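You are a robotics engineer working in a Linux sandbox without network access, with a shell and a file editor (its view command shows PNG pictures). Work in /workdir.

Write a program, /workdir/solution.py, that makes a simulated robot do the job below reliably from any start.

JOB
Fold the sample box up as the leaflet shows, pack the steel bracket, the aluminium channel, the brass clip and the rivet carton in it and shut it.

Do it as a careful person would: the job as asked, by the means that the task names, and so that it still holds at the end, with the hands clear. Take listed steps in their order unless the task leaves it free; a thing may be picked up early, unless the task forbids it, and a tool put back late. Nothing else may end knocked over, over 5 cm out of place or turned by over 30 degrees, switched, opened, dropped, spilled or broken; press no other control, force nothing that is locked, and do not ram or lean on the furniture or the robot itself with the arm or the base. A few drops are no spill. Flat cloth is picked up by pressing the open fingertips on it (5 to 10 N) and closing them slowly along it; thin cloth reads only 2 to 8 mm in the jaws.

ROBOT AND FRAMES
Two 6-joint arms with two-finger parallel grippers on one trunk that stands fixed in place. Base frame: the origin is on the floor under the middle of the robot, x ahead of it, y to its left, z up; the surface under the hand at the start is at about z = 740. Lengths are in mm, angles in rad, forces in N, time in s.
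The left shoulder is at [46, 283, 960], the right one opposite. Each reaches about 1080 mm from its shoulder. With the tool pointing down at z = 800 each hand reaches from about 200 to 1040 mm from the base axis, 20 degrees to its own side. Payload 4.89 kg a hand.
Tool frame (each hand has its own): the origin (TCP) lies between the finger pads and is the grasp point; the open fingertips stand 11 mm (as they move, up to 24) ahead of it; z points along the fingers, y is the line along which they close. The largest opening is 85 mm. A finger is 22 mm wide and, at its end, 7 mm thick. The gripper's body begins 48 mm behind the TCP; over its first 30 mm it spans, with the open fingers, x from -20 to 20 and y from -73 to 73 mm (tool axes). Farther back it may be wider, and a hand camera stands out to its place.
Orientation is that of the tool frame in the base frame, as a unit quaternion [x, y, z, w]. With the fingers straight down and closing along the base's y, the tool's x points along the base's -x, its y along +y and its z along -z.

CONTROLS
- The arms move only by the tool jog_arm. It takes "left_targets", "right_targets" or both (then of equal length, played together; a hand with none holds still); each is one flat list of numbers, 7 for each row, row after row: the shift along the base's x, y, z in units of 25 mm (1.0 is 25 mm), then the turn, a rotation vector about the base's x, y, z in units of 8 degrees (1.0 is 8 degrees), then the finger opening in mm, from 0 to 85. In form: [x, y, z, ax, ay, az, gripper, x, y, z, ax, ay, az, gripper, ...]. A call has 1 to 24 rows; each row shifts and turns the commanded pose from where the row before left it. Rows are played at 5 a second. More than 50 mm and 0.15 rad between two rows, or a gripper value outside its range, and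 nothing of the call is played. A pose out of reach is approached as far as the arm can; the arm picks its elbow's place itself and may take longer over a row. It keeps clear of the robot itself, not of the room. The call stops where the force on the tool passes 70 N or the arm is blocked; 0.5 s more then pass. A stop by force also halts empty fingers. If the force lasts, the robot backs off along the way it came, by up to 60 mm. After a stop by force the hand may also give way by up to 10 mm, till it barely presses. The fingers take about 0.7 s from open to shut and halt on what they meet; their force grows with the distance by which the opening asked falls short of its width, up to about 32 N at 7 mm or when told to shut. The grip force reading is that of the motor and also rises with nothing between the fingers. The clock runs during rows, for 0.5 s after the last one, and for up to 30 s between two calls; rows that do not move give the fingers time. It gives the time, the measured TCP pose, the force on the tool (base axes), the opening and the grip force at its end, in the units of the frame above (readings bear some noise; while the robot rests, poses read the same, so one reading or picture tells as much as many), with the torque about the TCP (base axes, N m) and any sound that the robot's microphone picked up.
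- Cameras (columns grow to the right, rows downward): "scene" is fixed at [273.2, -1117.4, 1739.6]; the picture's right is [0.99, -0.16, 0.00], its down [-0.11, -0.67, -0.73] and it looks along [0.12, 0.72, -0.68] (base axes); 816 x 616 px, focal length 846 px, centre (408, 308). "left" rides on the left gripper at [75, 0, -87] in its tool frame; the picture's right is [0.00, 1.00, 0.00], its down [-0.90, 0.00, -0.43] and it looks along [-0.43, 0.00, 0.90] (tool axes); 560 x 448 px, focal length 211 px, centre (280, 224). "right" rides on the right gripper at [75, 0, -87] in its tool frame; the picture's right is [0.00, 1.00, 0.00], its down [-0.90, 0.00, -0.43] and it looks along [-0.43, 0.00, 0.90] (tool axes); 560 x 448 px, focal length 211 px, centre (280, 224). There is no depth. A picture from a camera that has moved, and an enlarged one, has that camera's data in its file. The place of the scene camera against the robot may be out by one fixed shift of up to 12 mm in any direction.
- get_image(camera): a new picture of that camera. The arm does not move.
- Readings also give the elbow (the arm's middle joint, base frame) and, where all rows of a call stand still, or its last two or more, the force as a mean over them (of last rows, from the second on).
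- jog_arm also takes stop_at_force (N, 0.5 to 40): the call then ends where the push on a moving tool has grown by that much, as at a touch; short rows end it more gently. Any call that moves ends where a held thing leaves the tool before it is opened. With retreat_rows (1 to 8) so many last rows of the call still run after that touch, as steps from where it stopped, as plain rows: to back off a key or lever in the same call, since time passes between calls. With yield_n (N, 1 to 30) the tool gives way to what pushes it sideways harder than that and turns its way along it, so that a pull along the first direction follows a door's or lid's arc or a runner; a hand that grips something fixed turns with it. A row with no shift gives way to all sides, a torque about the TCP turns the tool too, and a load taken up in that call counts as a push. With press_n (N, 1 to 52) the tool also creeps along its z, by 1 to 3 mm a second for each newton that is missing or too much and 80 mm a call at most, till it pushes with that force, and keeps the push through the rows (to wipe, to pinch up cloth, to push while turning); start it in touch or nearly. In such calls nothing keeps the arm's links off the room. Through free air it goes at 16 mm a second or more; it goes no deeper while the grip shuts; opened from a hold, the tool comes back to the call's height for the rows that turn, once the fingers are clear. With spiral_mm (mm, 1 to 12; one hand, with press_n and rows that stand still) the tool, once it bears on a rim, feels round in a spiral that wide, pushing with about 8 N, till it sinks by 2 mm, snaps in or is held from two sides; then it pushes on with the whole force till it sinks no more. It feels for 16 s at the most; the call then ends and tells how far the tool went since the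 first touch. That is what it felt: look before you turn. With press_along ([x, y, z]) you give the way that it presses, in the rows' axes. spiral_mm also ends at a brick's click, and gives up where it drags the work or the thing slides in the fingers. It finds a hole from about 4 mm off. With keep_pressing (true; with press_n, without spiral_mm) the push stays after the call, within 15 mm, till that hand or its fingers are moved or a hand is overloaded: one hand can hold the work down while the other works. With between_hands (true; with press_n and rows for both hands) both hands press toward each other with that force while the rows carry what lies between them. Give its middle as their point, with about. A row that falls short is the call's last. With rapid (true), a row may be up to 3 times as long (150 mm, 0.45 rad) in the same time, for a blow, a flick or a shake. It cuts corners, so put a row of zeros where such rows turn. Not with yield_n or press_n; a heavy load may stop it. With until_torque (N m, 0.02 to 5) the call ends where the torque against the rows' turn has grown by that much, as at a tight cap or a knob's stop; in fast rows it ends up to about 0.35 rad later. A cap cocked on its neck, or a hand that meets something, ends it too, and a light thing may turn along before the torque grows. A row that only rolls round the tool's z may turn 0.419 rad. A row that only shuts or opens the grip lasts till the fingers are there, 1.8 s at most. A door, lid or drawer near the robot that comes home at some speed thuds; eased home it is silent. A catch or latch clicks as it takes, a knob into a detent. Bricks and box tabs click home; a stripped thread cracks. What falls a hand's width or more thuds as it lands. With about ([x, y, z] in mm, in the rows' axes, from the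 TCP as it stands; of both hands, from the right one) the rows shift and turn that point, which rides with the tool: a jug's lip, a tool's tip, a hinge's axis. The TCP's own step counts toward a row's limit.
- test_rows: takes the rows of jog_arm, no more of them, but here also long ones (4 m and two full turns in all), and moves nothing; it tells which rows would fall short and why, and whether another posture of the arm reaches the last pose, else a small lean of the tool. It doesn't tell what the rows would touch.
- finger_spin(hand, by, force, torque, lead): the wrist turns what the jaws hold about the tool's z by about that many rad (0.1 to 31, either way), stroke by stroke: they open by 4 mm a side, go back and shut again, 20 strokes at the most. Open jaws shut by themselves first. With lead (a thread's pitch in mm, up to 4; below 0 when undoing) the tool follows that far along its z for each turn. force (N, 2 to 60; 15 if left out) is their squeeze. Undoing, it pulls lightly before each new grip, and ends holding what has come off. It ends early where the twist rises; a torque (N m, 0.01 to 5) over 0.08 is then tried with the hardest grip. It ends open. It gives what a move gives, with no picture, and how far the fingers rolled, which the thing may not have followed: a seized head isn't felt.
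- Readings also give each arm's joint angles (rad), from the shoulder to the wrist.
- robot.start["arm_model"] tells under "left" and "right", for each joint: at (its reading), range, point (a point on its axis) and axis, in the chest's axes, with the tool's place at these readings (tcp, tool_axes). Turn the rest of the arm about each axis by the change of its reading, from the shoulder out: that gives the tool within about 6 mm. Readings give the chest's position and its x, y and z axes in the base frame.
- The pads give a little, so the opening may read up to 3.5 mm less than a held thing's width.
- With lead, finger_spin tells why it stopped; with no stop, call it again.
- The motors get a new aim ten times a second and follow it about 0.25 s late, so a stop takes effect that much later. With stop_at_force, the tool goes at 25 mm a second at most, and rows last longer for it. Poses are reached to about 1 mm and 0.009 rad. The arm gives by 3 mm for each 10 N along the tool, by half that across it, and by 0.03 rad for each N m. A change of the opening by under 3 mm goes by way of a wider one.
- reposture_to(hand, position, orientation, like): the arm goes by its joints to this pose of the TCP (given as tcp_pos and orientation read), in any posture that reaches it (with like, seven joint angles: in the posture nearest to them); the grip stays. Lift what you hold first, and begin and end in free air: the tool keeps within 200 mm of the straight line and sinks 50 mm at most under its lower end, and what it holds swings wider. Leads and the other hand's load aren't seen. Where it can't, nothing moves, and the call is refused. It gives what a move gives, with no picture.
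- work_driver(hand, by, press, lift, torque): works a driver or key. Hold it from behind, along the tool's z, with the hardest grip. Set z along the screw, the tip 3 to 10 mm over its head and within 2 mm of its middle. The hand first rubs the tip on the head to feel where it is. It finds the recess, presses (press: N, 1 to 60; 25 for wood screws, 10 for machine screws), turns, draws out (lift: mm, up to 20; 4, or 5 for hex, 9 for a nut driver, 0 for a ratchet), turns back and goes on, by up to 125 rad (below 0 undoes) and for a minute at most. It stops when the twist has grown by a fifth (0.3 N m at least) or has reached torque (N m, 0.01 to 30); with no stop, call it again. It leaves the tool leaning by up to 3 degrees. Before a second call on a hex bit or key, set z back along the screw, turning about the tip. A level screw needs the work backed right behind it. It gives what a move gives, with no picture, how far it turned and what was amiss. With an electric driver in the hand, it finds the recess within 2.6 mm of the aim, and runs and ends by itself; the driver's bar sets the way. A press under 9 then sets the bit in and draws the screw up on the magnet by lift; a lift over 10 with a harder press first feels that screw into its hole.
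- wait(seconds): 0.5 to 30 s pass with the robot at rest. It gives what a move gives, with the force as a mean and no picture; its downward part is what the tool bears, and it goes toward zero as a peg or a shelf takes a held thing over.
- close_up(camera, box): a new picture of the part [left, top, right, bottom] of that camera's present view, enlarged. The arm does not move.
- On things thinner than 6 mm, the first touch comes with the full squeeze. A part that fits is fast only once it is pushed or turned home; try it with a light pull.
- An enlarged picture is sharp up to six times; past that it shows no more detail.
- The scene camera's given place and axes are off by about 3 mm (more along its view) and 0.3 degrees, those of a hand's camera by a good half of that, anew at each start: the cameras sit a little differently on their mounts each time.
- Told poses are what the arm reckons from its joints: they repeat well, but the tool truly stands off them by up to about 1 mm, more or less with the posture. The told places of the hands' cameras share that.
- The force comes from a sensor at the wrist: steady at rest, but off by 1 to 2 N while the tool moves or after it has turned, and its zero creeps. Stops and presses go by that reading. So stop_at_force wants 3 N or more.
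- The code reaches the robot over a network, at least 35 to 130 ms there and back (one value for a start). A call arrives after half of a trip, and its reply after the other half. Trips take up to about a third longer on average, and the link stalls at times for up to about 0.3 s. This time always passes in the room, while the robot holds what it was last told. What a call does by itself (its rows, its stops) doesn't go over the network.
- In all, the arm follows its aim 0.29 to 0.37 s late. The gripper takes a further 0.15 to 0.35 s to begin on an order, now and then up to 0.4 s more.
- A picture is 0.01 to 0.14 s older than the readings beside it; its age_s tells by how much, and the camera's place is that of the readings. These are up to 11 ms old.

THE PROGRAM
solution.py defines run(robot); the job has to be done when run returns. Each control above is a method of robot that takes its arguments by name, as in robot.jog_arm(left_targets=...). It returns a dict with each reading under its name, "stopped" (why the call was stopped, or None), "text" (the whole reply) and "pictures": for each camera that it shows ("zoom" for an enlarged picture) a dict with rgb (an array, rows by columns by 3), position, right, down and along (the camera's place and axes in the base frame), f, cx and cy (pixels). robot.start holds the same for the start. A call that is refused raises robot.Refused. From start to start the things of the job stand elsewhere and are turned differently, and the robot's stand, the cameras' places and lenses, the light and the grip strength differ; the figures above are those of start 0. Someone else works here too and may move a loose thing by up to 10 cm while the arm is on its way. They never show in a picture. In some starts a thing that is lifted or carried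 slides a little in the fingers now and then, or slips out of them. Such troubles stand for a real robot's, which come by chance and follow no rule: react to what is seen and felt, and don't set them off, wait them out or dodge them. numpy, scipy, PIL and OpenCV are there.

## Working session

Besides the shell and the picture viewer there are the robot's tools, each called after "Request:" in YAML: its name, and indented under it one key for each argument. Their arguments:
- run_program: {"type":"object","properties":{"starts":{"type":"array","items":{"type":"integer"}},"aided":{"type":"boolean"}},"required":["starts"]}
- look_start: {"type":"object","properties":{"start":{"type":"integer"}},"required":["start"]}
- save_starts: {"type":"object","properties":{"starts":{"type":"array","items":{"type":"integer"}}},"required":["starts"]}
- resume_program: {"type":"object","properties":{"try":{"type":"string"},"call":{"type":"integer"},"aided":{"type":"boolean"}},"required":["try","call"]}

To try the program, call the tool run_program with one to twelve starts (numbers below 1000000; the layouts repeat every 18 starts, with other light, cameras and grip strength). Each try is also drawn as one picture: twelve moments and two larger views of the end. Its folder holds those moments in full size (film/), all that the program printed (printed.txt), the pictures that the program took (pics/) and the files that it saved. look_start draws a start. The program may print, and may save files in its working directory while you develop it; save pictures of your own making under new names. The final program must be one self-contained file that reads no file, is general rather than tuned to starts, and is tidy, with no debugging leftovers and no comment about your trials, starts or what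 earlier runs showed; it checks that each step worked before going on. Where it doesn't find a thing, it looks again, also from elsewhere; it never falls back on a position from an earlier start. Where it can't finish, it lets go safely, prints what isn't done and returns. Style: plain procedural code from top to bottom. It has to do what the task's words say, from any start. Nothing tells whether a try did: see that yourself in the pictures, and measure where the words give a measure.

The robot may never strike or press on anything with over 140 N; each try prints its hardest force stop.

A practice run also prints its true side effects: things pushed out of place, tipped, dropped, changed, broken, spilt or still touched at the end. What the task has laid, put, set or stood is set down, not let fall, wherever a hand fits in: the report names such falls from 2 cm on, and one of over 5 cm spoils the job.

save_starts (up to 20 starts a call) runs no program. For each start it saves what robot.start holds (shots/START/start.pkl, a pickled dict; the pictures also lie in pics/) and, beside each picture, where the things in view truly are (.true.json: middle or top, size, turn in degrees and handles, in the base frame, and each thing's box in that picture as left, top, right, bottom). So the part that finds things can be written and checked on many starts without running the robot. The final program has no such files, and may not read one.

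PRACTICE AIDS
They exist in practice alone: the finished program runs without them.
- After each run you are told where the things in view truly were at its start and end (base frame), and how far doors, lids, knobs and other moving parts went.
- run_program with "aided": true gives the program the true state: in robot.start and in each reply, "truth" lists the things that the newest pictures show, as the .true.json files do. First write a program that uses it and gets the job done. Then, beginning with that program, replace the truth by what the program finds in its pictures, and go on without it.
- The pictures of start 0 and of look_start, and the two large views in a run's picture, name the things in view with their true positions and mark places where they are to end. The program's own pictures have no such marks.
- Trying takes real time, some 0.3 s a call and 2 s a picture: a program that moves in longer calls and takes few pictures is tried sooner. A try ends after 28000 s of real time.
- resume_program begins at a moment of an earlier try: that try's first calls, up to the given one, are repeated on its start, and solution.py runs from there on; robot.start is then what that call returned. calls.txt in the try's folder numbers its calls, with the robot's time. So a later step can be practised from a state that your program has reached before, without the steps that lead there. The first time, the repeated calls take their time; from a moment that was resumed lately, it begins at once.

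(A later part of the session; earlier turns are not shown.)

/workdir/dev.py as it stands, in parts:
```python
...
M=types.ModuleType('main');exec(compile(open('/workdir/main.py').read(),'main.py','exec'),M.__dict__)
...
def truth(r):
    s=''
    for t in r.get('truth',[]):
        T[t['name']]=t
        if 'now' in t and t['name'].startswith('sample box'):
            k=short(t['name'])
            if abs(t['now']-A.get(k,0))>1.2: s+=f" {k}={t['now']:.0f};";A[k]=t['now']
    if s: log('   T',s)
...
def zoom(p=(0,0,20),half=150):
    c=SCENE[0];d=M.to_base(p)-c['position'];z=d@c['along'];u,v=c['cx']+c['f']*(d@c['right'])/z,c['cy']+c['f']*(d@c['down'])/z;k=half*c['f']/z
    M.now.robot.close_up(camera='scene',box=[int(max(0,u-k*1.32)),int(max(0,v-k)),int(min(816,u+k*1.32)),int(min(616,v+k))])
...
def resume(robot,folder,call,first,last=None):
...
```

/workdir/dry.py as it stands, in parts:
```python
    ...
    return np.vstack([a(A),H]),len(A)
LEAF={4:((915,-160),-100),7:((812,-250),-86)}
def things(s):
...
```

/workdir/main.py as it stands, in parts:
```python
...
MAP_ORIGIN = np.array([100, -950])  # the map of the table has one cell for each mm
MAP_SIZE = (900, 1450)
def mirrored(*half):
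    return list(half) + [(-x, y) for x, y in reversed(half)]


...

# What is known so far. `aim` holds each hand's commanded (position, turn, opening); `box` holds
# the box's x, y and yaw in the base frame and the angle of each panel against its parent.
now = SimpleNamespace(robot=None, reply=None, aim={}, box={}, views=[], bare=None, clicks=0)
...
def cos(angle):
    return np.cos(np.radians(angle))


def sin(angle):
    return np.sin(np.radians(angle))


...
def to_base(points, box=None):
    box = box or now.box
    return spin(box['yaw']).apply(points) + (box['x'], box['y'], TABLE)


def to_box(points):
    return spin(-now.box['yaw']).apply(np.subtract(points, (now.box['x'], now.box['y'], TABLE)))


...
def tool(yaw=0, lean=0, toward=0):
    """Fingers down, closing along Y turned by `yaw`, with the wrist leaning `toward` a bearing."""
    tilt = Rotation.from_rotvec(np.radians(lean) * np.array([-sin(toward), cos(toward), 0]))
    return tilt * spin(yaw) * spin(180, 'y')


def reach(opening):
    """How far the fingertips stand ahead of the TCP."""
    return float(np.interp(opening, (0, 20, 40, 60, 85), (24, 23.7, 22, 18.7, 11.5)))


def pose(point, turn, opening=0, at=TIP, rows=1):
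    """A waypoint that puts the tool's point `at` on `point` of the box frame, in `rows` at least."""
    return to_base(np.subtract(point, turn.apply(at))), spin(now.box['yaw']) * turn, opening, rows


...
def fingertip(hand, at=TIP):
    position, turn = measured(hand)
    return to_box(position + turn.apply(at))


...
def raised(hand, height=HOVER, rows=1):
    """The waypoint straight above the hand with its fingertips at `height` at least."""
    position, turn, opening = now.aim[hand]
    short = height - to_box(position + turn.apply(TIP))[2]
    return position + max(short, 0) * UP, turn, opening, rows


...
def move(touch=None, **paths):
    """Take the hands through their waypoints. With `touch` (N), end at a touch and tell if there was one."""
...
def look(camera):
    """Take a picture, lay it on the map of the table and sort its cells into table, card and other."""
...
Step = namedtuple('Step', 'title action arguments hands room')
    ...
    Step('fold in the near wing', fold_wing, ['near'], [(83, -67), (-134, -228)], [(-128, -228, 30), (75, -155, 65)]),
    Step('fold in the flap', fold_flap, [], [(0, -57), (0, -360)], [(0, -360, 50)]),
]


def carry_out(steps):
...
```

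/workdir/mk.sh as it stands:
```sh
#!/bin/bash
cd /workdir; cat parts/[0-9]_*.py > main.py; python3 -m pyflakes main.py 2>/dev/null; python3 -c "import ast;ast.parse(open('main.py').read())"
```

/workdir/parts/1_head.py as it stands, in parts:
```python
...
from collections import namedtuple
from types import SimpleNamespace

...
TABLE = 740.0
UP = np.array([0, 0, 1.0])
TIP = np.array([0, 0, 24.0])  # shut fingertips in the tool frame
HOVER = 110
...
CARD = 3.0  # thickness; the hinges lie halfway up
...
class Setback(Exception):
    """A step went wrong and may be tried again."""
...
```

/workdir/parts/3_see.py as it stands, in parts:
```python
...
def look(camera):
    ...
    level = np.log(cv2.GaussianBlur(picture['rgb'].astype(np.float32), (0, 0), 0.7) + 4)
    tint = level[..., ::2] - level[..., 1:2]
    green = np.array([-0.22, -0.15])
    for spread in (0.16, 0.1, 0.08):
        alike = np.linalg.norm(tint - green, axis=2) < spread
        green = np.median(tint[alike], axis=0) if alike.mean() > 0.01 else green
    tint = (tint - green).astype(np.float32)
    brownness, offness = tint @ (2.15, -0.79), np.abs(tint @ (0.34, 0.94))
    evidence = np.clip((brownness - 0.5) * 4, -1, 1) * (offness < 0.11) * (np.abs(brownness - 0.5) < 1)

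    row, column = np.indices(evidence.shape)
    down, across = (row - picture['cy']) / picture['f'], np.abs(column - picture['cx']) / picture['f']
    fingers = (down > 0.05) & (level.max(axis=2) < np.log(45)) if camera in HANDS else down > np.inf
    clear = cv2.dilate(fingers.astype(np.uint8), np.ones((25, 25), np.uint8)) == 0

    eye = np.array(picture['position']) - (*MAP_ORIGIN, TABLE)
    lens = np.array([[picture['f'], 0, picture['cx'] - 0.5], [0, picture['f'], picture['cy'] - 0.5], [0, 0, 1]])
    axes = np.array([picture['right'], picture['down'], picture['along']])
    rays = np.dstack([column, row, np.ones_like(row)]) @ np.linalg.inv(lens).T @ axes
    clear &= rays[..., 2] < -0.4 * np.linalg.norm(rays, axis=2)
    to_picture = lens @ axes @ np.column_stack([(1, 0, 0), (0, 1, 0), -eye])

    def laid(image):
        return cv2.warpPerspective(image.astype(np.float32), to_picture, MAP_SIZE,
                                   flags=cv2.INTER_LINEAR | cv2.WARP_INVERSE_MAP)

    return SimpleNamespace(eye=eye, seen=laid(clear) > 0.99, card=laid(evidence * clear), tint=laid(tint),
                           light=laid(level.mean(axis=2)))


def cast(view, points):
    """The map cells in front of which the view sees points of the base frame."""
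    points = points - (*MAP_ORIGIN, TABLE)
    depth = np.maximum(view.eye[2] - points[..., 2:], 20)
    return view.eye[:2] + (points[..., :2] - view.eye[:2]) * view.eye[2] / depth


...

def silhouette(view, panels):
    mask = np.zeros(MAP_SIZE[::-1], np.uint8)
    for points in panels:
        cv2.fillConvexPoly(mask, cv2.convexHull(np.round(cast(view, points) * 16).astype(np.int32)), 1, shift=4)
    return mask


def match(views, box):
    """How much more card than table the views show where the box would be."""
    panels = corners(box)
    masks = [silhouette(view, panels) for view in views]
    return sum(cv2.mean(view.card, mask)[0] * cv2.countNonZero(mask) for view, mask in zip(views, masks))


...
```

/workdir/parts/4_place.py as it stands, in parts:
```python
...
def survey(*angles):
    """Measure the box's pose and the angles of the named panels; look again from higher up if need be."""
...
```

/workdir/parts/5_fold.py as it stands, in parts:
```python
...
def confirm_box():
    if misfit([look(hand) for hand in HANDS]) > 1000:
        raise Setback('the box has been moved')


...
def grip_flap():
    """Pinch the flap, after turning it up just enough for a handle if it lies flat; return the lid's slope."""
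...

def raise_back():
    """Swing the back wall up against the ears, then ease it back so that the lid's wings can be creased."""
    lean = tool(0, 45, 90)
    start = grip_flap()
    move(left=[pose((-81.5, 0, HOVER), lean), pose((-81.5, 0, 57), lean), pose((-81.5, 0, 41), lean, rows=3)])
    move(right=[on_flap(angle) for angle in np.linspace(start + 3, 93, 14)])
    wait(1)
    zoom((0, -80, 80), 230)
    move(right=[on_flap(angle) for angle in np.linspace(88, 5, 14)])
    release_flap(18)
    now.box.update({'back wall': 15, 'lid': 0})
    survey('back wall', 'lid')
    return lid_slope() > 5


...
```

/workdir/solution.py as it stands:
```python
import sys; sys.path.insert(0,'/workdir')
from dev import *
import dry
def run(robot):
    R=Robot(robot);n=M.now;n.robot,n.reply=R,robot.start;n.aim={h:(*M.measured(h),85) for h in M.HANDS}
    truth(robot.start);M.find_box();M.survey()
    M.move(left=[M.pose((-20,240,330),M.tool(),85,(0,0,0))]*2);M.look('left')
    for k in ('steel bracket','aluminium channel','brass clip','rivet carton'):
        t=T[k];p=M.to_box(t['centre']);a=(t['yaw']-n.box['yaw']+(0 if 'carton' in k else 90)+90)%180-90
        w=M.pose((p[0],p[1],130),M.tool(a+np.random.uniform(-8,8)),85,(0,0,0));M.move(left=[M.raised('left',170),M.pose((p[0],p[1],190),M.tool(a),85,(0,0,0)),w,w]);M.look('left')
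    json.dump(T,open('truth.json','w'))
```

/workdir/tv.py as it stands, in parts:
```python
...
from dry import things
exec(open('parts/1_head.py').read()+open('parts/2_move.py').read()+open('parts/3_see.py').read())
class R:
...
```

Request:
run_program:
  starts: [4,7,12,31,34]
  aided: true

```text
start 4: the program ran to its end; ended at 25 s after 17 calls; force stops 0; side effects: none; picture: runs/041_start4/film.png
truly, at the start (base frame, mm): sample box middle [586.0, -156.0, 741.0], turned -168.0 degrees; steel bracket middle [487.0, 96.0, 749.0], turned 105.0 degrees; sample box inside top [586.0, -158.0, 743.0], turned -168.0 degrees; aluminium channel middle [681.0, 129.0, 749.0], turned 128.0 degrees; brass clip middle [433.0, 11.0, 749.0], turned -133.0 degrees; rivet carton middle [563.0, 172.0, 749.0], turned -105.0 degrees; sample box back wall middle [609.0, -265.0, 741.0], turned to -0.0 degrees (shut 90.0, open 0.0); sample box left back ear middle [712.0, -243.0, 741.0], turned to 0.0 degrees (shut 90.0, open 0.0); sample box lid middle [630.0, -368.0, 741.0], turned to 0.0 degrees (shut 90.0, open 0.0); sample box right back ear middle [505.0, -286.0, 741.0], turned to 0.0 degrees (shut 90.0, open 0.0); sample box left lid wing middle [725.0, -352.0, 741.0], turned to 0.0 degrees (shut 90.0, open 0.0); sample box left side middle [689.0, -135.0, 741.0], turned to 0.0 degrees (shut 90.0, open 0.0); sample box right lid wing middle [537.0, -391.0, 741.0], turned to 0.0 degrees (shut 90.0, open 0.0); sample box right side middle [483.0, -178.0, 741.0], turned to 0.0 degrees (shut 90.0, open 0.0); sample box lid flap middle [651.0, -467.0, 741.0], turned to 0.0 degrees (shut 90.0, open 0.0); sample box front wall middle [563.0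, -48.0, 741.0], turned to -0.0 degrees (shut 90.0, open 0.0)
truly, at the end (base frame, mm): sample box middle [586.0, -156.0, 741.0], turned -168.0 degrees; steel bracket middle [487.0, 96.0, 749.0], turned 105.0 degrees; sample box inside top [586.0, -158.0, 743.0], turned -168.0 degrees; aluminium channel middle [681.0, 129.0, 749.0], turned 128.0 degrees; brass clip middle [433.0, 11.0, 749.0], turned -133.0 degrees; rivet carton middle [563.0, 172.0, 749.0], turned -105.0 degrees; sample box inner wall middle [552.0, 5.0, 741.0], turned to 0.0 degrees (shut 90.0, open 0.0); sample box wall top middle [558.0, -21.0, 741.0], turned to -0.0 degrees (shut 90.0, open 0.0); sample box lid middle [630.0, -368.0, 741.0], turned to 0.0 degrees (shut 90.0, open 0.0); sample box front wall middle [563.0, -48.0, 741.0], turned to -0.0 degrees (shut 90.0, open 0.0); sample box left lid wing middle [725.0, -352.0, 741.0], turned to 0.0 degrees (shut 90.0, open 0.0); sample box left front ear middle [666.0, -25.0, 741.0], turned to -0.0 degrees (shut 90.0, open 0.0); sample box lid flap middle [651.0, -467.0, 741.0], turned to 0.0 degrees (shut 90.0, open 0.0); sample box back wall middle [609.0, -265.0, 741.0], turned to -0.0 degrees (shut 90.0, open 0.0); sample box right lid wing middle [537.0, -391.0, 741.0], turned to 0.0 degrees (shut 90.0, open 0.0); sample box left back ear middle [712.0, -243.0, 741.0], turned to 0.0 degrees (shut 90.0, open 0.0)
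truly, parts that move: sample box back wall turns from 90 (shut) to 0 (open) degrees: -0 at the start, -0 to -0 on the way, -0 at the end; sample box left back ear turns from 90 (shut) to 0 (open) degrees: 0 at the start, 0 to 0 on the way, 0 at the end; sample box lid turns from 90 (shut) to 0 (open) degrees: 0 at the start, 0 to 0 on the way, 0 at the end; sample box right back ear turns from 90 (shut) to 0 (open) degrees: 0 at the start, 0 to 0 on the way, 0 at the end; sample box left lid wing turns from 90 (shut) to 0 (open) degrees: 0 at the start, 0 to 0 on the way, 0 at the end; sample box left side turns from 90 (shut) to 0 (open) degrees: 0 at the start, 0 to 0 on the way, 0 at the end; sample box right lid wing turns from 90 (shut) to 0 (open) degrees: 0 at the start, 0 to 0 on the way, 0 at the end; sample box right side turns from 90 (shut) to 0 (open) degrees: 0 at the start, 0 to 0 on the way, 0 at the end

start 7: the program ran to its end; ended at 24 s after 17 calls; force stops 0; side effects: none; picture: runs/041_start7/film.png
truly, at the start (base frame, mm): sample box middle [507.0, -268.0, 741.0], turned -155.0 degrees; steel bracket middle [419.0, -60.0, 749.0], turned -90.0 degrees; sample box inside top [508.0, -269.0, 743.0], turned -155.0 degrees; aluminium channel middle [640.0, -43.0, 749.0], turned 158.0 degrees; brass clip middle [317.0, -126.0, 749.0], turned -174.0 degrees; rivet carton middle [502.0, 52.0, 749.0], turned 95.0 degrees; sample box left front ear middle [556.0, -121.0, 741.0], turned to -0.0 degrees (shut 90.0, open 0.0); sample box lid middle [598.0, -464.0, 741.0], turned to 0.0 degrees (shut 90.0, open 0.0); sample box inner wall middle [438.0, -118.0, 741.0], turned to 0.0 degrees (shut 90.0, open 0.0);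 sample box lid flap middle [640.0, -556.0, 741.0], turned to 0.0 degrees (shut 90.0, open 0.0); sample box right lid wing middle [513.0, -507.0, 741.0], turned to 0.0 degrees (shut 90.0, open 0.0); sample box wall top middle [449.0, -142.0, 741.0], turned to -0.0 degrees (shut 90.0, open 0.0); sample box left lid wing middle [686.0, -427.0, 741.0], turned to 0.0 degrees (shut 90.0, open 0.0); sample box front wall middle [461.0, -167.0, 741.0], turned to -0.0 degrees (shut 90.0, open 0.0); sample box back wall middle [554.0, -368.0, 741.0], turned to -0.0 degrees (shut 90.0, open 0.0); sample box left side middle [603.0, -223.0, 741.0], turned to 0.0 degrees (shut 90.0, open 0.0)
truly, at the end (base frame, mm): sample box middle [507.0, -268.0, 741.0], turned -155.0 degrees; steel bracket middle [419.0, -60.0, 749.0], turned -90.0 degrees; sample box inside top [508.0, -269.0, 743.0], turned -155.0 degrees; aluminium channel middle [640.0, -43.0, 749.0], turned 158.0 degrees; brass clip middle [317.0, -126.0, 749.0], turned -174.0 degrees; rivet carton middle [502.0, 52.0, 749.0], turned 95.0 degrees; sample box left front ear middle [556.0, -121.0, 741.0], turned to -0.0 degrees (shut 90.0, open 0.0); sample box inner wall middle [438.0, -118.0, 741.0], turned to 0.0 degrees (shut 90.0, open 0.0); sample box wall top middle [449.0, -142.0, 741.0], turned to -0.0 degrees (shut 90.0, open 0.0); sample box lid middle [598.0, -464.0, 741.0], turned to 0.0 degrees (shut 90.0, open 0.0); sample box left lid wing middle [686.0, -427.0, 741.0], turned to 0.0 degrees (shut 90.0, open 0.0); sample box front wall middle [461.0, -167.0, 741.0], turned to -0.0 degrees (shut 90.0, open 0.0); sample box lid flap middle [640.0, -556.0, 741.0], turned to 0.0 degrees (shut 90.0, open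 0.0); sample box back wall middle [554.0, -368.0, 741.0], turned to -0.0 degrees (shut 90.0, open 0.0); sample box left back ear middle [649.0, -324.0, 741.0], turned to 0.0 degrees (shut 90.0, open 0.0); sample box right lid wing middle [513.0, -507.0, 741.0], turned to 0.0 degrees (shut 90.0, open 0.0)
truly, parts that move: sample box left front ear turns from 90 (shut) to 0 (open) degrees: -0 at the start, -0 to -0 on the way, -0 at the end; sample box lid turns from 90 (shut) to 0 (open) degrees: 0 at the start, 0 to 0 on the way, 0 at the end; sample box inner wall turns from 90 (shut) to 0 (open) degrees: 0 at the start, 0 to 0 on the way, 0 at the end; sample box lid flap turns from 90 (shut) to 0 (open) degrees: 0 at the start, 0 to 0 on the way, 0 at the end; sample box right lid wing turns from 90 (shut) to 0 (open) degrees: 0 at the start, 0 to 0 on the way, 0 at the end; sample box wall top turns from 90 (shut) to 0 (open) degrees: -0 at the start, -0 to -0 on the way, -0 at the end; sample box left lid wing turns from 90 (shut) to 0 (open) degrees: 0 at the start, 0 to 0 on the way, 0 at the end; sample box front wall turns from 90 (shut) to 0 (open) degrees: -0 at the start, -0 to -0 on the way, -0 at the end

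start 12: the program ran to its end; ended at 23 s after 17 calls; force stops 0; side effects: none; picture: runs/041_start12/film.png
truly, at the start (base frame, mm): sample box middle [496.0, -86.0, 741.0], turned 153.0 degrees; steel bracket middle [710.0, 73.0, 749.0], turned 49.0 degrees; sample box inside top [495.0, -87.0, 743.0], turned 153.0 degrees; aluminium channel middle [491.0, 165.0, 749.0], turned -107.0 degrees; brass clip middle [621.0, 127.0, 749.0], turned 37.0 degrees; rivet carton middle [395.0, 229.0, 749.0], turned -101.0 degrees; box leaflet middle [785.0, -222.0, 873.0], turned -94.0 degrees; sample box left side middle [590.0, -133.0, 741.0], turned to 0.0 degrees (shut 90.0, open 0.0); sample box left front ear middle [641.0, -32.0, 741.0], turned to -0.0 degrees (shut 90.0, open 0.0); sample box left back ear middle [541.0, -232.0, 741.0], turned to 0.0 degrees (shut 90.0, open 0.0); sample box front wall middle [545.0, 13.0, 741.0], turned to -0.0 degrees (shut 90.0, open 0.0); sample box wall top middle [558.0, 38.0, 741.0], turned to -0.0 degrees (shut 90.0, open 0.0); sample box inner wall middle [570.0, 62.0, 741.0], turned to 0.0 degrees (shut 90.0, open 0.0); sample box back wall middle [446.0, -185.0, 741.0], turned to -0.0 degrees (shut 90.0, open 0.0); sample box right front ear middle [452.0, 62.0, 741.0], turned to -0.0 degrees (shut 90.0, open 0.0); sample box right side middle [401.0, -39.0, 741.0], turned to 0.0 degrees (shut 90.0, open 0.0)
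truly, at the end (base frame, mm): sample box middle [496.0, -86.0, 741.0], turned 153.0 degrees; steel bracket middle [710.0, 73.0, 749.0], turned 49.0 degrees; sample box inside top [495.0, -87.0, 743.0], turned 153.0 degrees; aluminium channel middle [491.0, 165.0, 749.0], turned -107.0 degrees; brass clip middle [621.0, 127.0, 749.0], turned 37.0 degrees; rivet carton middle [395.0, 229.0, 749.0], turned -101.0 degrees; sample box right front ear middle [452.0, 62.0, 741.0], turned to -0.0 degrees (shut 90.0, open 0.0); sample box lid middle [399.0, -279.0, 741.0], turned to 0.0 degrees (shut 90.0, open 0.0); sample box left lid wing middle [483.0, -325.0, 741.0], turned to 0.0 degrees (shut 90.0, open 0.0); sample box lid flap middle [354.0, -370.0, 741.0], turned to 0.0 degrees (shut 90.0, open 0.0); sample box inner wall middle [570.0, 62.0, 741.0], turned to 0.0 degrees (shut 90.0, open 0.0); sample box back wall middle [446.0, -185.0, 741.0], turned to -0.0 degrees (shut 90.0, open 0.0); sample box wall top middle [558.0, 38.0, 741.0], turned to -0.0 degrees (shut 90.0, open 0.0); sample box right lid wing middle [312.0, -240.0, 741.0], turned to 0.0 degrees (shut 90.0, open 0.0); sample box left back ear middle [541.0, -232.0, 741.0], turned to 0.0 degrees (shut 90.0, open 0.0); sample box front wall middle [545.0, 13.0, 741.0], turned to -0.0 degrees (shut 90.0, open 0.0)
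truly, parts that move: sample box left side turns from 90 (shut) to 0 (open) degrees: 0 at the start, 0 to 0 on the way, 0 at the end; sample box left front ear turns from 90 (shut) to 0 (open) degrees: -0 at the start, -0 to -0 on the way, -0 at the end; sample box left back ear turns from 90 (shut) to 0 (open) degrees: 0 at the start, 0 to 0 on the way, 0 at the end; sample box front wall turns from 90 (shut) to 0 (open) degrees: -0 at the start, -0 to -0 on the way, -0 at the end; sample box wall top turns from 90 (shut) to 0 (open) degrees: -0 at the start, -0 to -0 on the way, -0 at the end; sample box inner wall turns from 90 (shut) to 0 (open) degrees: 0 at the start, 0 to 0 on the way, 0 at the end; sample box back wall turns from 90 (shut) to 0 (open) degrees: -0 at the start, -0 to -0 on the way, -0 at the end; sample box right front ear turns from 90 (shut) to 0 (open) degrees: -0 at the start, -0 to -0 on the way, -0 at the end

start 31: the program ran to its end; ended at 27 s after 17 calls; force stops 0; side effects: none; picture: runs/041_start31/film.png
truly, at the start (base frame, mm): sample box middle [434.0, -122.0, 741.0], turned -178.0 degrees; steel bracket middle [321.0, 127.0, 749.0], turned 119.0 degrees; sample box inside top [434.0, -123.0, 743.0], turned -178.0 degrees; aluminium channel middle [243.0, -61.0, 749.0], turned -163.0 degrees; brass clip middle [246.0, 258.0, 749.0], turned -22.0 degrees; rivet carton middle [448.0, 151.0, 749.0], turned -168.0 degrees; box leaflet middle [745.0, -90.0, 873.0], turned -93.0 degrees; sample box left back ear middle [542.0, -229.0, 741.0], turned to 0.0 degrees (shut 90.0, open 0.0); sample box left lid wing middle [536.0, -338.0, 741.0], turned to 0.0 degrees (shut 90.0, open 0.0); sample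 box left side middle [539.0, -119.0, 741.0], turned to 0.0 degrees (shut 90.0, open 0.0); sample box back wall middle [437.0, -232.0, 741.0], turned to -0.0 degrees (shut 90.0, open 0.0); sample box inner wall middle [429.0, 43.0, 741.0], turned to 0.0 degrees (shut 90.0, open 0.0); sample box lid middle [440.0, -338.0, 741.0], turned to 0.0 degrees (shut 90.0, open 0.0); sample box left front ear middle [536.0, -6.0, 741.0], turned to -0.0 degrees (shut 90.0, open 0.0); sample box wall top middle [430.0, 16.0, 741.0], turned to -0.0 degrees (shut 90.0, open 0.0); sample box front wall middle [431.0, -11.0, 741.0], turned to -0.0 degrees (shut 90.0, open 0.0)
truly, at the end (base frame, mm): sample box middle [434.0, -122.0, 741.0], turned -178.0 degrees; steel bracket middle [321.0, 127.0, 749.0], turned 119.0 degrees; sample box inside top [434.0, -123.0, 743.0], turned -178.0 degrees; aluminium channel middle [243.0, -61.0, 749.0], turned -163.0 degrees; brass clip middle [246.0, 258.0, 749.0], turned -22.0 degrees; rivet carton middle [448.0, 151.0, 749.0], turned -168.0 degrees; sample box inner wall middle [429.0, 43.0, 741.0], turned to 0.0 degrees (shut 90.0, open 0.0); sample box wall top middle [430.0, 16.0, 741.0], turned to -0.0 degrees (shut 90.0, open 0.0); sample box front wall middle [431.0, -11.0, 741.0], turned to -0.0 degrees (shut 90.0, open 0.0); sample box left front ear middle [536.0, -6.0, 741.0], turned to -0.0 degrees (shut 90.0, open 0.0); sample box right front ear middle [325.0, -12.0, 741.0], turned to -0.0 degrees (shut 90.0, open 0.0); sample box lid middle [440.0, -338.0, 741.0], turned to 0.0 degrees (shut 90.0, open 0.0); sample box left lid wing middle [536.0, -338.0, 741.0], turned to 0.0 degrees (shut 90.0, open 0.0); sample box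 lid flap middle [443.0, -439.0, 741.0], turned to 0.0 degrees (shut 90.0, open 0.0); sample box back wall middle [437.0, -232.0, 741.0], turned to -0.0 degrees (shut 90.0, open 0.0); sample box left back ear middle [542.0, -229.0, 741.0], turned to 0.0 degrees (shut 90.0, open 0.0)
truly, parts that move: sample box left back ear turns from 90 (shut) to 0 (open) degrees: 0 at the start, 0 to 0 on the way, 0 at the end; sample box left lid wing turns from 90 (shut) to 0 (open) degrees: 0 at the start, 0 to 0 on the way, 0 at the end; sample box left side turns from 90 (shut) to 0 (open) degrees: 0 at the start, 0 to 0 on the way, 0 at the end; sample box back wall turns from 90 (shut) to 0 (open) degrees: -0 at the start, -0 to -0 on the way, -0 at the end; sample box inner wall turns from 90 (shut) to 0 (open) degrees: 0 at the start, 0 to 0 on the way, 0 at the end; sample box lid turns from 90 (shut) to 0 (open) degrees: 0 at the start, 0 to 0 on the way, 0 at the end; sample box left front ear turns from 90 (shut) to 0 (open) degrees: -0 at the start, -0 to -0 on the way, -0 at the end; sample box wall top turns from 90 (shut) to 0 (open) degrees: -0 at the start, -0 to -0 on the way, -0 at the end

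start 34: the program ran to its end; ended at 24 s after 17 calls; force stops 0; side effects: none; picture: runs/041_start34/film.png
truly, at the start (base frame, mm): sample box middle [422.0, -242.0, 741.0], turned 175.0 degrees; steel bracket middle [622.0, 4.0, 749.0], turned 86.0 degrees; sample box inside top [421.0, -243.0, 743.0], turned 175.0 degrees; aluminium channel middle [326.0, -14.0, 749.0], turned 44.0 degrees; brass clip middle [439.0, 41.0, 749.0], turned 139.0 degrees; rivet carton middle [498.0, 108.0, 749.0], turned 171.0 degrees; sample box left back ear middle [517.0, -361.0, 741.0], turned to 0.0 degrees (shut 90.0, open 0.0); sample box back wall middle [412.0, -352.0, 741.0], turned to -0.0 degrees (shut 90.0, open 0.0); sample box left side middle [527.0, -251.0, 741.0], turned to 0.0 degrees (shut 90.0, open 0.0); sample box left lid wing middle [497.0, -469.0, 741.0], turned to 0.0 degrees (shut 90.0, open 0.0); sample box lid middle [402.0, -457.0, 741.0], turned to 0.0 degrees (shut 90.0, open 0.0); sample box inner wall middle [436.0, -77.0, 741.0], turned to 0.0 degrees (shut 90.0, open 0.0); sample box right back ear middle [307.0, -342.0, 741.0], turned to 0.0 degrees (shut 90.0, open 0.0); sample box left front ear middle [537.0, -139.0, 741.0], turned to -0.0 degrees (shut 90.0, open 0.0); sample box right side middle [316.0, -232.0, 741.0], turned to 0.0 degrees (shut 90.0, open 0.0); sample box wall top middle [434.0, -104.0, 741.0], turned to -0.0 degrees (shut 90.0, open 0.0)
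truly, at the end (base frame, mm): sample box middle [422.0, -242.0, 741.0], turned 175.0 degrees; steel bracket middle [622.0, 4.0, 749.0], turned 86.0 degrees; sample box inside top [421.0, -243.0, 743.0], turned 175.0 degrees; aluminium channel middle [326.0, -14.0, 749.0], turned 44.0 degrees; brass clip middle [439.0, 41.0, 749.0], turned 139.0 degrees; rivet carton middle [498.0, 108.0, 749.0], turned 171.0 degrees; sample box inner wall middle [436.0, -77.0, 741.0], turned to 0.0 degrees (shut 90.0, open 0.0); sample box lid middle [402.0, -457.0, 741.0], turned to 0.0 degrees (shut 90.0, open 0.0); sample box left lid wing middle [497.0, -469.0, 741.0], turned to 0.0 degrees (shut 90.0, open 0.0); sample box wall top middle [434.0, -104.0, 741.0], turned to -0.0 degrees (shut 90.0, open 0.0); sample box lid flap middle [393.0, -558.0, 741.0], turned to 0.0 degrees (shut 90.0, open 0.0); sample box back wall middle [412.0, -352.0, 741.0], turned to -0.0 degrees (shut 90.0, open 0.0); sample box front wall middle [431.0, -131.0, 741.0], turned to -0.0 degrees (shut 90.0, open 0.0); sample box left front ear middle [537.0, -139.0, 741.0], turned to -0.0 degrees (shut 90.0, open 0.0); sample box left back ear middle [517.0, -361.0, 741.0], turned to 0.0 degrees (shut 90.0, open 0.0); sample box right lid wing middle [307.0, -452.0, 741.0], turned to 0.0 degrees (shut 90.0, open 0.0)
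truly, parts that move: sample box left back ear turns from 90 (shut) to 0 (open) degrees: 0 at the start, 0 to 0 on the way, 0 at the end; sample box back wall turns from 90 (shut) to 0 (open) degrees: -0 at the start, -0 to -0 on the way, -0 at the end; sample box left side turns from 90 (shut) to 0 (open) degrees: 0 at the start, 0 to 0 on the way, 0 at the end; sample box left lid wing turns from 90 (shut) to 0 (open) degrees: 0 at the start, 0 to 0 on the way, 0 at the end; sample box lid turns from 90 (shut) to 0 (open) degrees: 0 at the start, 0 to 0 on the way, 0 at the end; sample box inner wall turns from 90 (shut) to 0 (open) degrees: 0 at the start, 0 to 0 on the way, 0 at the end; sample box right back ear turns from 90 (shut) to 0 (open) degrees: 0 at the start, 0 to 0 on the way, 0 at the end; sample box left front ear turns from 90 (shut) to 0 (open) degrees: -0 at the start, -0 to -0 on the way, -0 at the end
```

```bash
cd /workdir && cat > tt.py <<'E'
import main as M,json,glob,numpy as np,cv2
from PIL import Image
def load(f):
    c={k:np.array(v) if isinstance(v,list) else v for k,v in json.load(open(f[:-4]+'.json')).items()};c['rgb']=np.array(Image.open(f).convert('RGB'));return c
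def view(f):
    cam=f[:-4].split('_')[-1]
    class R:
        def get_image(s,camera): return {'pictures':{camera:load(f)}}
    M.now.robot=R();return M.look(cam)
E
python3 - <<'E'
from tt import *
rows=[]
for s in (4,7,12,31,34):
    fs=sorted(glob.glob(f'runs/041_start{s}/pics/*_left.png'))[-5:]
    rows.append(np.hstack([cv2.resize(load(fs[0])['rgb'],(300,240),interpolation=cv2.INTER_AREA)]+[cv2.resize(load(f)['rgb'][145:265,220:340],None,fx=2,fy=2,interpolation=cv2.INTER_CUBIC) for f in fs[1:]]))
Image.fromarray(np.vstack(rows)).save('pics/a.png')
E
grep SURVEY runs/041_*/log.txt; for s in 4 7; do python3 -c "import json;print(json.load(open('runs/041_start$s/truth.json')).get('box leaflet'))"; done
```

```text
runs/041_start12/log.txt:SURVEY 4 box(496,-86,-26.9) err(-0.4,0.4,0.1) tilt0 
runs/041_start12/log.txt:SURVEY 7 box(496,-85,-26.9) err(-0.1,0.9,0.1) tilt0 
runs/041_start31/log.txt:SURVEY 4 box(434,-121,1.7) err(0.2,0.8,-0.3) tilt0 
runs/041_start31/log.txt:SURVEY 7 box(434,-121,1.7) err(-0.3,1.3,-0.3) tilt0 
runs/041_start34/log.txt:SURVEY 4 box(422,-239,-5.1) err(0.4,3.0,-0.1) tilt0 
runs/041_start34/log.txt:SURVEY 7 box(422,-240,-5.1) err(0.4,2.0,-0.1) tilt0 
runs/041_start4/log.txt:SURVEY 4 box(586,-155,11.6) err(-0.4,1.3,-0.4) tilt0 
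runs/041_start4/log.txt:SURVEY 7 box(586,-155,11.8) err(-0.4,1.3,-0.2) tilt0 
runs/041_start7/log.txt:SURVEY 4 box(508,-264,24.8) err(0.6,3.6,-0.2) tilt0 
runs/041_start7/log.txt:SURVEY 7 box(507,-265,24.8) err(-0.1,3.1,-0.2) tilt0 
{'name': 'box leaflet', 'centre': [909.0, -185.0, 873.0], 'size': [420.0, 193.0, 265.0], 'yaw': -97.0, 'tilt': 0, 'foot_top_z': [740.0, 1005.0]}
{'name': 'box leaflet', 'centre': [826.0, -299.0, 873.0], 'size': [420.0, 193.0, 265.0], 'yaw': -79.0, 'tilt': 0, 'foot_top_z': [740.0, 1005.0]}
```

View /workdir/pics/a.png

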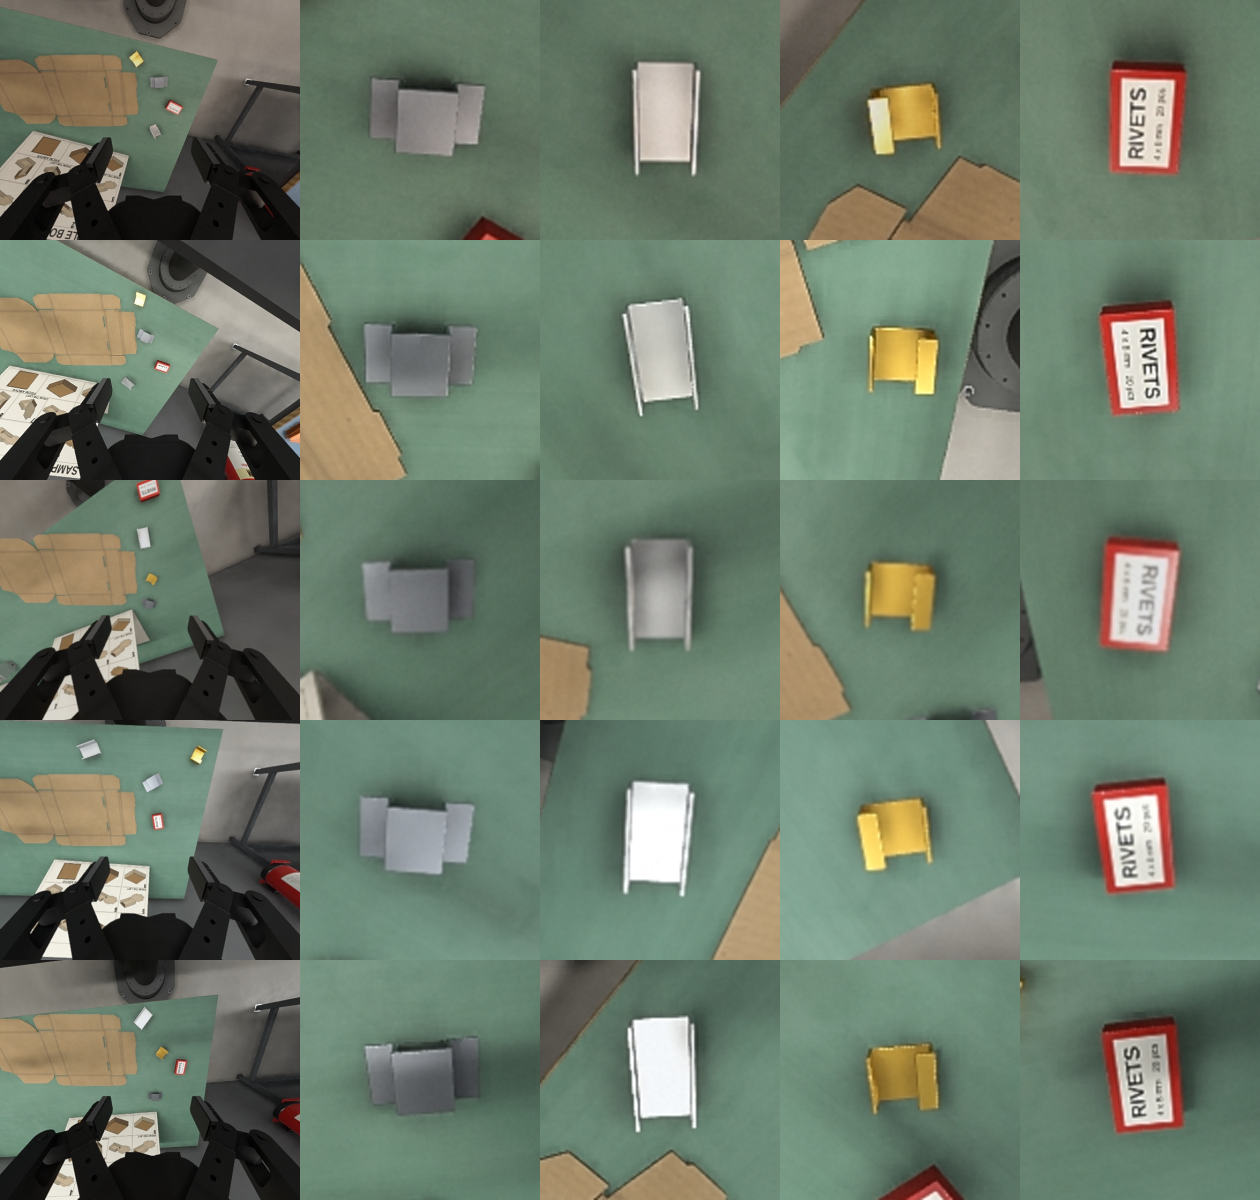

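```bash
cd /workdir && sed -i 's/LEAF={4:((915,-160),-100),7:((812,-250),-86)}/LEAF={4:((909,-185),-97),7:((826,-299),-79)}/' dry.py && python3 - <<'E'
import re
def sub(f,a,b):
    s=open(f).read();assert s.count(a)==1,(f,a,s.count(a));open(f,'w').write(s.replace(a,b))
open('ed.py','w').write('''def sub(f,a,b):
    f='/workdir/parts/'+[x for x in __import__('os').listdir('/workdir/parts') if x.startswith(str(f))][0] if isinstance(f,int) else f
    s=open(f).read();assert s.count(a)==1,(f,a,s.count(a));open(f,'w').write(s.replace(a,b))
def func(n,name,new):
    import re,os
    f='/workdir/parts/'+[x for x in os.listdir('/workdir/parts') if x.startswith(str(n))][0];s=open(f).read()
    m=re.search(r'^def '+name+r'\\(.*?(?=^\\S|\\Z)',s,re.S|re.M);assert m,name
    open(f,'w').write(s[:m.start()]+(new.strip('\\n')+'\\n\\n\\n' if new else '')+s[m.end():])
''')
from ed import *
sub(1,'''# What is known so far.''','''# Each thing is a profile of (across, up) points drawn out to a length. The fingers close across it
# on `width`, and set it down at `slot` in the box.
Thing = namedtuple('Thing', 'colour length profile width slot')
THINGS = {
    'steel bracket': Thing('grey', 34, mirrored((30, 1), (14, 1), (14, 19)), 28, (33, -30)),
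    'aluminium channel': Thing('grey', 56, mirrored((16, 19), (16, 0)), 32, (-30, -33)),
    'brass clip': Thing('yellow', 30, [(8, 19)] + mirrored((17, 19), (17, 0)), 34, (33, 37)),
    'rivet carton': Thing('red', 55, mirrored((18, 0), (18, 19)), 36, (-30, 30)),
}

# What is known so far.''')
func(3,'silhouette','''
def silhouette(view, faces, corner=(0, 0), size=MAP_SIZE):
    mask = np.zeros(size[::-1], np.uint8)
    for points in faces:
        cells = np.round((cast(view, points) - corner) * 16).astype(np.int32)
        cv2.fillConvexPoly(mask, cv2.convexHull(cells), 1, shift=4)
    return mask
''')
func(3,'fit','''
def climb(score, state, changes, steps):
    """Apply the changes to the state, in ever smaller steps, for as long as its score rises."""
    best = score(state)
    for step in steps:
        improved = True
        while improved:
            improved = False
            for change in changes:
                for size in (step, -step):
                    trial = {**state, **{key: state[key] + size * share for key, share in change.items()}}
                    result = score(trial)
                    if result > best + 1:
                        state, best, improved = trial, result, True
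                        break
    return state


def fit(views, box, angles=()):
    """Shift and turn the box, and bend the named panels, till it matches the views best."""
    changes = [{'x': 1}, {'y': 1}, {'yaw': 0.3}, {'yaw': 0.3, 'x': -0.6}] + [{name: 1} for name in angles]
    return climb(lambda trial: match(views, trial), box, changes, (16, 4, 1.5, 0.5))
''')
open('parts/3_see.py','a').write('''def patches(view):
    """Patches the size of a small thing that are neither table nor card: (corner, mask, colour)."""
    odd = cv2.morphologyEx(np.uint8(view.seen & view.odd), cv2.MORPH_CLOSE, np.ones((3, 3), np.uint8))
    _, labels, stats, middles = cv2.connectedComponentsWithStats(cv2.erode(odd, np.ones((9, 9), np.uint8)))
    for label in np.nonzero((stats[:, 4] > 150) & (stats[:, 2:4].max(axis=1) < 85))[0]:
        corner = np.clip(middles[label].astype(int) - 60, 0, np.subtract(MAP_SIZE, 120))
        window = np.s_[corner[1]:corner[1] + 120, corner[0]:corner[0] + 120]
        core = np.uint8(labels[window] == label)
        near = cv2.distanceTransform(1 - core, cv2.DIST_L2, 5) < 14
        mask = near & (odd[window] > 0)
        red, blue = view.tint[window][mask].T
        if view.seen[window][near].all():
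            yield corner, mask, 'yellow' if np.mean(blue < -0.3) > 0.35 and np.mean(red > 1) < 0.1 else 'red' if np.mean(red > 0.8) > 0.1 else 'grey'


def fit_thing(view, corner, mask, name):
    """How well (in thousandths) the thing's shape can cover a patch, and its pose there."""
    thing = THINGS[name]
    faces = np.array([[(end * thing.length / 2, *point) for point in pair for end in (1, -1)]
                      for pair in zip(thing.profile, thing.profile[1:])])

    def overlap(place):
        shape = silhouette(view, to_base(faces.reshape(-1, 3), place).reshape(faces.shape), corner, mask.shape) > 0
        return 1000 * np.sum(shape & mask) / np.sum(shape | mask)

    middle, _, angle = cv2.minAreaRect(cv2.findNonZero(np.uint8(mask)))
    x, y = MAP_ORIGIN + view.eye[:2] + (corner + middle - view.eye[:2]) * (1 - 9 / view.eye[2])
    places = [climb(overlap, {'x': x, 'y': y, 'yaw': angle + turn}, [{'x': 1}, {'y': 1}, {'yaw': 3}], (4, 1.5, 0.5))
              for turn in (0, 90, 180, 270)]
    place = max(places, key=overlap)
    return overlap(place), place


''')
sub(3,'''    evidence = np.clip((brownness - 0.5) * 4, -1, 1) * (offness < 0.11) * (np.abs(brownness - 0.5) < 1)
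''','''    odd = (offness > 0.11) | (np.abs(brownness - 0.5) > 1)
    evidence = np.clip((brownness - 0.5) * 4, -1, 1) * ~odd
''')
sub(3,'''tint=laid(tint),
                           light''','''odd=laid(odd) > 0.5,
                           tint=laid(tint), light''')
E
./mk.sh; cat > tt2.py <<'E'
from tt import *
import time,sys
for s in (4,7,12,31,34):
    T=json.load(open(f'runs/041_start{s}/truth.json'))
    for i,f in enumerate(sorted(glob.glob(f'runs/041_start{s}/pics/*_left.png'))[-5:]):
        v=view(f);t0=time.time()
        for corner,mask,col in M.patches(v):
            fits={k:M.fit_thing(v,corner,mask,k) for k in M.THINGS if M.THINGS[k].colour==col}
            k=max(fits,key=lambda k:fits[k][0]);p=fits[k][1]
            tk=min(M.THINGS,key=lambda k:np.hypot(T[k]['centre'][0]-p['x'],T[k]['centre'][1]-p['y']));t=T[tk]
            if i and tk!=list(M.THINGS)[i-1] and k==tk: continue
            print(s,i,k[:5],'' if k==tk else 'WRONG '+tk,[round(x[0]) for x in fits.values()],round(p['x']-t['centre'][0],1),round(p['y']-t['centre'][1],1),round((p['yaw']-t['yaw']-(0 if 'carton' in tk else 90)+90)%180-90))
print(time.time()-t0)
E
python3 tt2.py
```

```text
4 0 brass  [760] -2.8 4.0 -4
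4 0 steel  [951, 887] -1.2 4.1 -1
4 0 alumi  [867, 901] 0.3 2.7 -1
4 0 rivet  [876] 0.3 4.6 0
4 1 alumi WRONG brass clip [424, 452] 0.4 3.4 -9
4 1 steel  [948, 831] -1.6 4.1 -1
4 2 alumi  [901, 949] -2.0 3.3 -1
4 3 brass  [792] 2.3 1.9 2
4 4 rivet  [901] -3.3 2.3 0
7 0 steel  [957, 861] 1.8 0.9 0
7 0 alumi  [684, 746] 2.7 -0.5 1
7 0 rivet  [906] 3.3 0.6 -1
7 1 steel  [941, 818] 1.1 -0.1 2
7 2 alumi  [872, 946] -0.3 1.4 0
7 3 brass  [923] -1.5 2.7 2
7 4 rivet  [922] -0.1 0.4 -1
12 0 steel  [883, 796] -2.8 -0.2 -1
12 0 brass  [885] -0.5 -0.1 -6
12 0 alumi  [920, 923] 0.3 -1.3 -1
12 1 steel  [946, 823] -1.5 -0.6 1
12 2 alumi  [892, 947] -0.9 -1.0 1
12 3 brass  [918] -0.9 -0.3 0
12 4 rivet  [920] -0.9 1.5 0
31 0 alumi  [803, 864] -1.1 -0.7 0
31 0 steel  [960, 882] 0.3 -0.5 0
31 0 rivet  [843] 0.3 -0.7 1
31 0 brass  [789] -1.1 -2.0 -3
31 1 steel  [950, 834] 0.4 -0.3 0
31 2 alumi  [908, 942] -1.2 -0.7 0
31 3 brass  [911] 1.2 0.7 -1
31 4 rivet  [913] -0.4 -0.7 1
34 0 alumi  [926, 963] 0.2 3.4 1
34 0 steel  [845, 761] -1.7 3.8 4
34 0 brass  [892] -0.2 4.0 4
34 0 rivet  [907] 0.3 3.7 -1
34 1 steel  [938, 825] -0.5 3.2 0
34 2 alumi  [916, 946] 1.1 2.9 0
34 3 brass  [920] -1.1 2.9 0
34 4 alumi WRONG brass clip [540, 548] 3.7 4.1 86
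34 4 rivet  [910] -0.8 3.2 0
0.06546807289123535
```

```bash
cd /workdir && python3 - <<'E'
from ed import *
s=open('parts/1_head.py').read()
a=s.index("# Each thing is");b=s.index("# What is known")
s=s[:a]+'''# Each thing is a profile of (across, up) points drawn out to a length. The fingers close across it
# on `width`, and set it down at `slot` in the box.
Thing = namedtuple('Thing', 'length profile red width slot')
THINGS = {
    'steel bracket': Thing(34, mirrored((30, 1), (14, 1), (14, 19)), False, 28, (38, -28)),
    'aluminium channel': Thing(56, mirrored((16, 19), (16, 0)), False, 32, (-31, -33)),
    'brass clip': Thing(30, [(8, 19)] + mirrored((17, 19), (17, 0)), False, 34, (38, 40)),
    'rivet carton': Thing(55, mirrored((18, 0), (18, 19)), True, 36, (-31, 30)),
}

'''+s[b:]
open('parts/1_head.py','w').write(s)
sub(3,'''        red, blue = view.tint[window][mask].T
''','')
sub(3,"""'yellow' if np.mean(blue < -0.3) > 0.35 and np.mean(red > 1) < 0.1 else 'red' if np.mean(red > 0.8) > 0.1 else 'grey'""","np.mean(view.tint[window][mask].sum(axis=1) > 0.8) > 0.1")
sub(3,"(corner, mask, colour)","(corner, mask, whether red)")
open('parts/3_see.py','a').write('''def sight(view):
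    """The poses of the things that a view shows, by name."""
    found = []
    for corner, mask, red in patches(view):
        fits = [(*fit_thing(view, corner, mask, name), name) for name, thing in THINGS.items() if thing.red == red]
        found.append(max(fits, key=itemgetter(0)))
    return {name: place for overlap, place, name in sorted(found, key=itemgetter(0)) if overlap > 660}


''')
sub(1,"from types import","from operator import itemgetter\nfrom types import")
open('parts/6_pack.py','w').write('''# ---------------------------------------------------------------- packing

def look_down(spot, height, turn=tool()):
    """Hold the left hand over a spot of the box frame and return the things that its camera shows."""
    lookout = pose((*spot[:2], height), turn, 85, rows=2)
    move(left=[raised('left'), lookout, lookout])
    return sight(look('left'))


def grasp_for(place):
    """The spot and the turn of the left hand with which to take a thing."""
    yaw = (place['yaw'] - now.box['yaw'] + 90) % 180 - 90
    return to_box((place['x'], place['y'], TABLE)), tool(yaw)


def hover_over(name):
    """Search for a thing and bring the left hand right over it; return the spot and turn for the grasp."""
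    for lookout in ((-60, 220), (-150, 60), (60, 260), (-170, 300), (0, 0), (0, 400), (-150, -150)):
        place = look_down(lookout, 260).get(name)
        for _ in range(4):
            if place is None:
                break
            spot, turn = grasp_for(place)
            place = look_down(spot, HOVER, turn).get(name)
            if place and np.linalg.norm(grasp_for(place)[0] - spot) < 8:
                return grasp_for(place)
    raise Setback(f'the {name} is not to be seen')


def pack(name):
    thing = THINGS[name]
    spot, turn = hover_over(name)
    wide, tight = thing.width + 16, thing.width - 12
    tips = (0, 0, reach(thing.width))

    def carry(*path, touch=None):
        move(left=path, touch=touch)
        if now.reply['left_opening'] < tight + 2:
            raise Setback(f'the {name} is not in the fingers')

    move(left=[pose(spot + z * UP, turn, wide, tips, 3) for z in (HOVER, 55)])
    if move(left=[pose(spot + 5 * UP, turn, wide, tips)], touch=8) and fingertip('left')[2] > 9:
        raise Setback(f'the fingers do not fit round the {name}')
    carry(pose(spot + 5 * UP, turn, tight, tips, 6))
    carry(pose(spot + 74 * UP, turn, tight, tips, 4))
    carry(pose((thing.slot[0], 130, 74), tool(), tight, tips), pose((*thing.slot, 74), tool(), tight, tips))
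    carry(pose((*thing.slot, 26), tool(), tight, tips, 3))
    carry(pose((*thing.slot, 4 + CARD), tool(), tight, tips), touch=6)
    position, turn, _ = now.aim['left']
    move(left=[(position, turn, thing.width + 8, 5), (position + 70 * UP, turn, thing.width + 8, 4)])
    print(sight(look('left')))
    return is_packed(name, look_down((20, 0), HOVER))


def is_packed(name, places):
    print(places)
    return name in places and np.abs(to_box((places[name]['x'], places[name]['y'], TABLE))).max() < 52


# ---------------------------------------------------------------- shutting

def behind(angle, radius, opening=55, rows=1):
    """The waypoint with the upper fingertip behind the back wall and lid while they stand at `angle`."""
    point = (0, -86.6 - radius * cos(angle) - 1.5 * sin(angle), 1.5 + radius * sin(angle))
    return pose(point, tool(0, 58, -90), opening, (0, opening / 2 + 3, reach(opening)), rows)


def cupping(gape, rows=1):
    """The waypoint with one finger holding the back wall upright and the other bearing the lid down to `gape`."""
    y, z = 50 * cos(gape) - 1.5 * sin(gape), 50 * sin(gape) + 1.5 * cos(gape)
    lean = min(58, np.degrees(np.arccos((y + 1.5) / 57)))
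    return pose((0, y - 85.1, z + 49.6), tool(0, lean, -90), 55, (0, 29.5, reach(55)), rows)


def shut():
    """Crease the lid, bring it down, tuck its flap in behind the front wall and press it home."""
    def front(y, z, lean=35, rows=1):
        return pose((0, y, z), tool(0, lean, 90), at=TIP + (0, -4, 0), rows=rows)

    move(right=[pose((0, -370, 200), tool(0, 30, -90)), behind(25, 290, 0)])
    confirm_box()
    hold_side_wall()
    move(right=[behind(2.5, 260, 0), behind(3.5, 188, 0, 5)])
    zoom((0, -180, 30), 200)
    move(right=[behind(angle, 188, 0, 2) for angle in (12, 21, 30)])
    move(right=[behind(*stage) for stage in ((40, 185), (50, 180), (60, 175), (70, 160), (76, 135), (82, 110), (88, 100))])
    zoom((0, -50, 80), 200)
    move(right=[cupping(gape) for gape in (90, 80, 70, 62, 55)])
    zoom((0, -50, 80), 200)
    move(right=[cupping(70), cupping(90)] + [behind(angle, 100) for angle in (75, 60, 45)])
    move(left=[raised('left', 80, 3), pose((-70, 115, 70), tool(0, 58, 90)), front(105, 38, 58), front(88.5, 36, 58, 3)])
    zoom((0, -50, 80), 200)
    move(right=[behind(angle, 100) for angle in (55, 65, 75, 85)] + [cupping(gape) for gape in (90, 80, 70, 62, 55)])
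    move(right=[cupping(gape) for gape in (48, 41, 34, 27, 21, 16)])
    zoom()
    move(left=[front(125, 36, 58, 2), front(125, 90), front(99, 84), front(86, 72, rows=2), front(68, 68, rows=3)])
    zoom()
    move(left=[front(69, 58, rows=3)], right=[cupping(11)])
    zoom()
    move(left=[front(90, 60, rows=2), front(95, 100)])
    zoom()
    move(right=[cupping(gape, 2) for gape in (7, 3, 0)])
    zoom()
    move(left=[front(55, 100), front(55, 60, rows=3), front(55, 50, rows=3)])
    zoom()
    now.box.update(dict.fromkeys(('back wall', 'lid', 'flap', 'far wing', 'near wing'), 90))
    survey('lid')
    zoom()
    return now.box['lid'] > 84


''')
sub(5,'''    lean = tool(0, 45, 90)
    start = grip_flap()
    move(left=[pose((-81.5, 0, HOVER), lean), pose((-81.5, 0, 57), lean), pose((-81.5, 0, 41), lean, rows=3)])
''','''    start = grip_flap()
    hold_side_wall()
''')
sub(5,'''def raise_back():''','''def hold_side_wall():
    lean = tool(0, 45, 90)
    move(left=[pose((-81.5, 20, HOVER), lean), pose((-81.5, 20, 57), lean), pose((-81.5, 20, 41), lean, rows=3)])


def raise_back():''')
sub(7,'''[(0, -360, 50)]),
''','''[(0, -360, 50)]),
    *(Step('pack the ' + name, pack, [name], [(0, 0), (0, -200)], [(0, 45, 125), (0, -45, 125)]) for name in THINGS),
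    Step('shut the box', shut, [], [(0, 130), (0, -350)], [(0, -400, 75)]),
''')
E
./mk.sh; cat > solution.py <<'E'
import sys; sys.path.insert(0,'/workdir')
from dev import *
M.ATTEMPTS=2
def run(robot): resume(robot,'040_start3',123,11)
E
```

```text
(no output)
```

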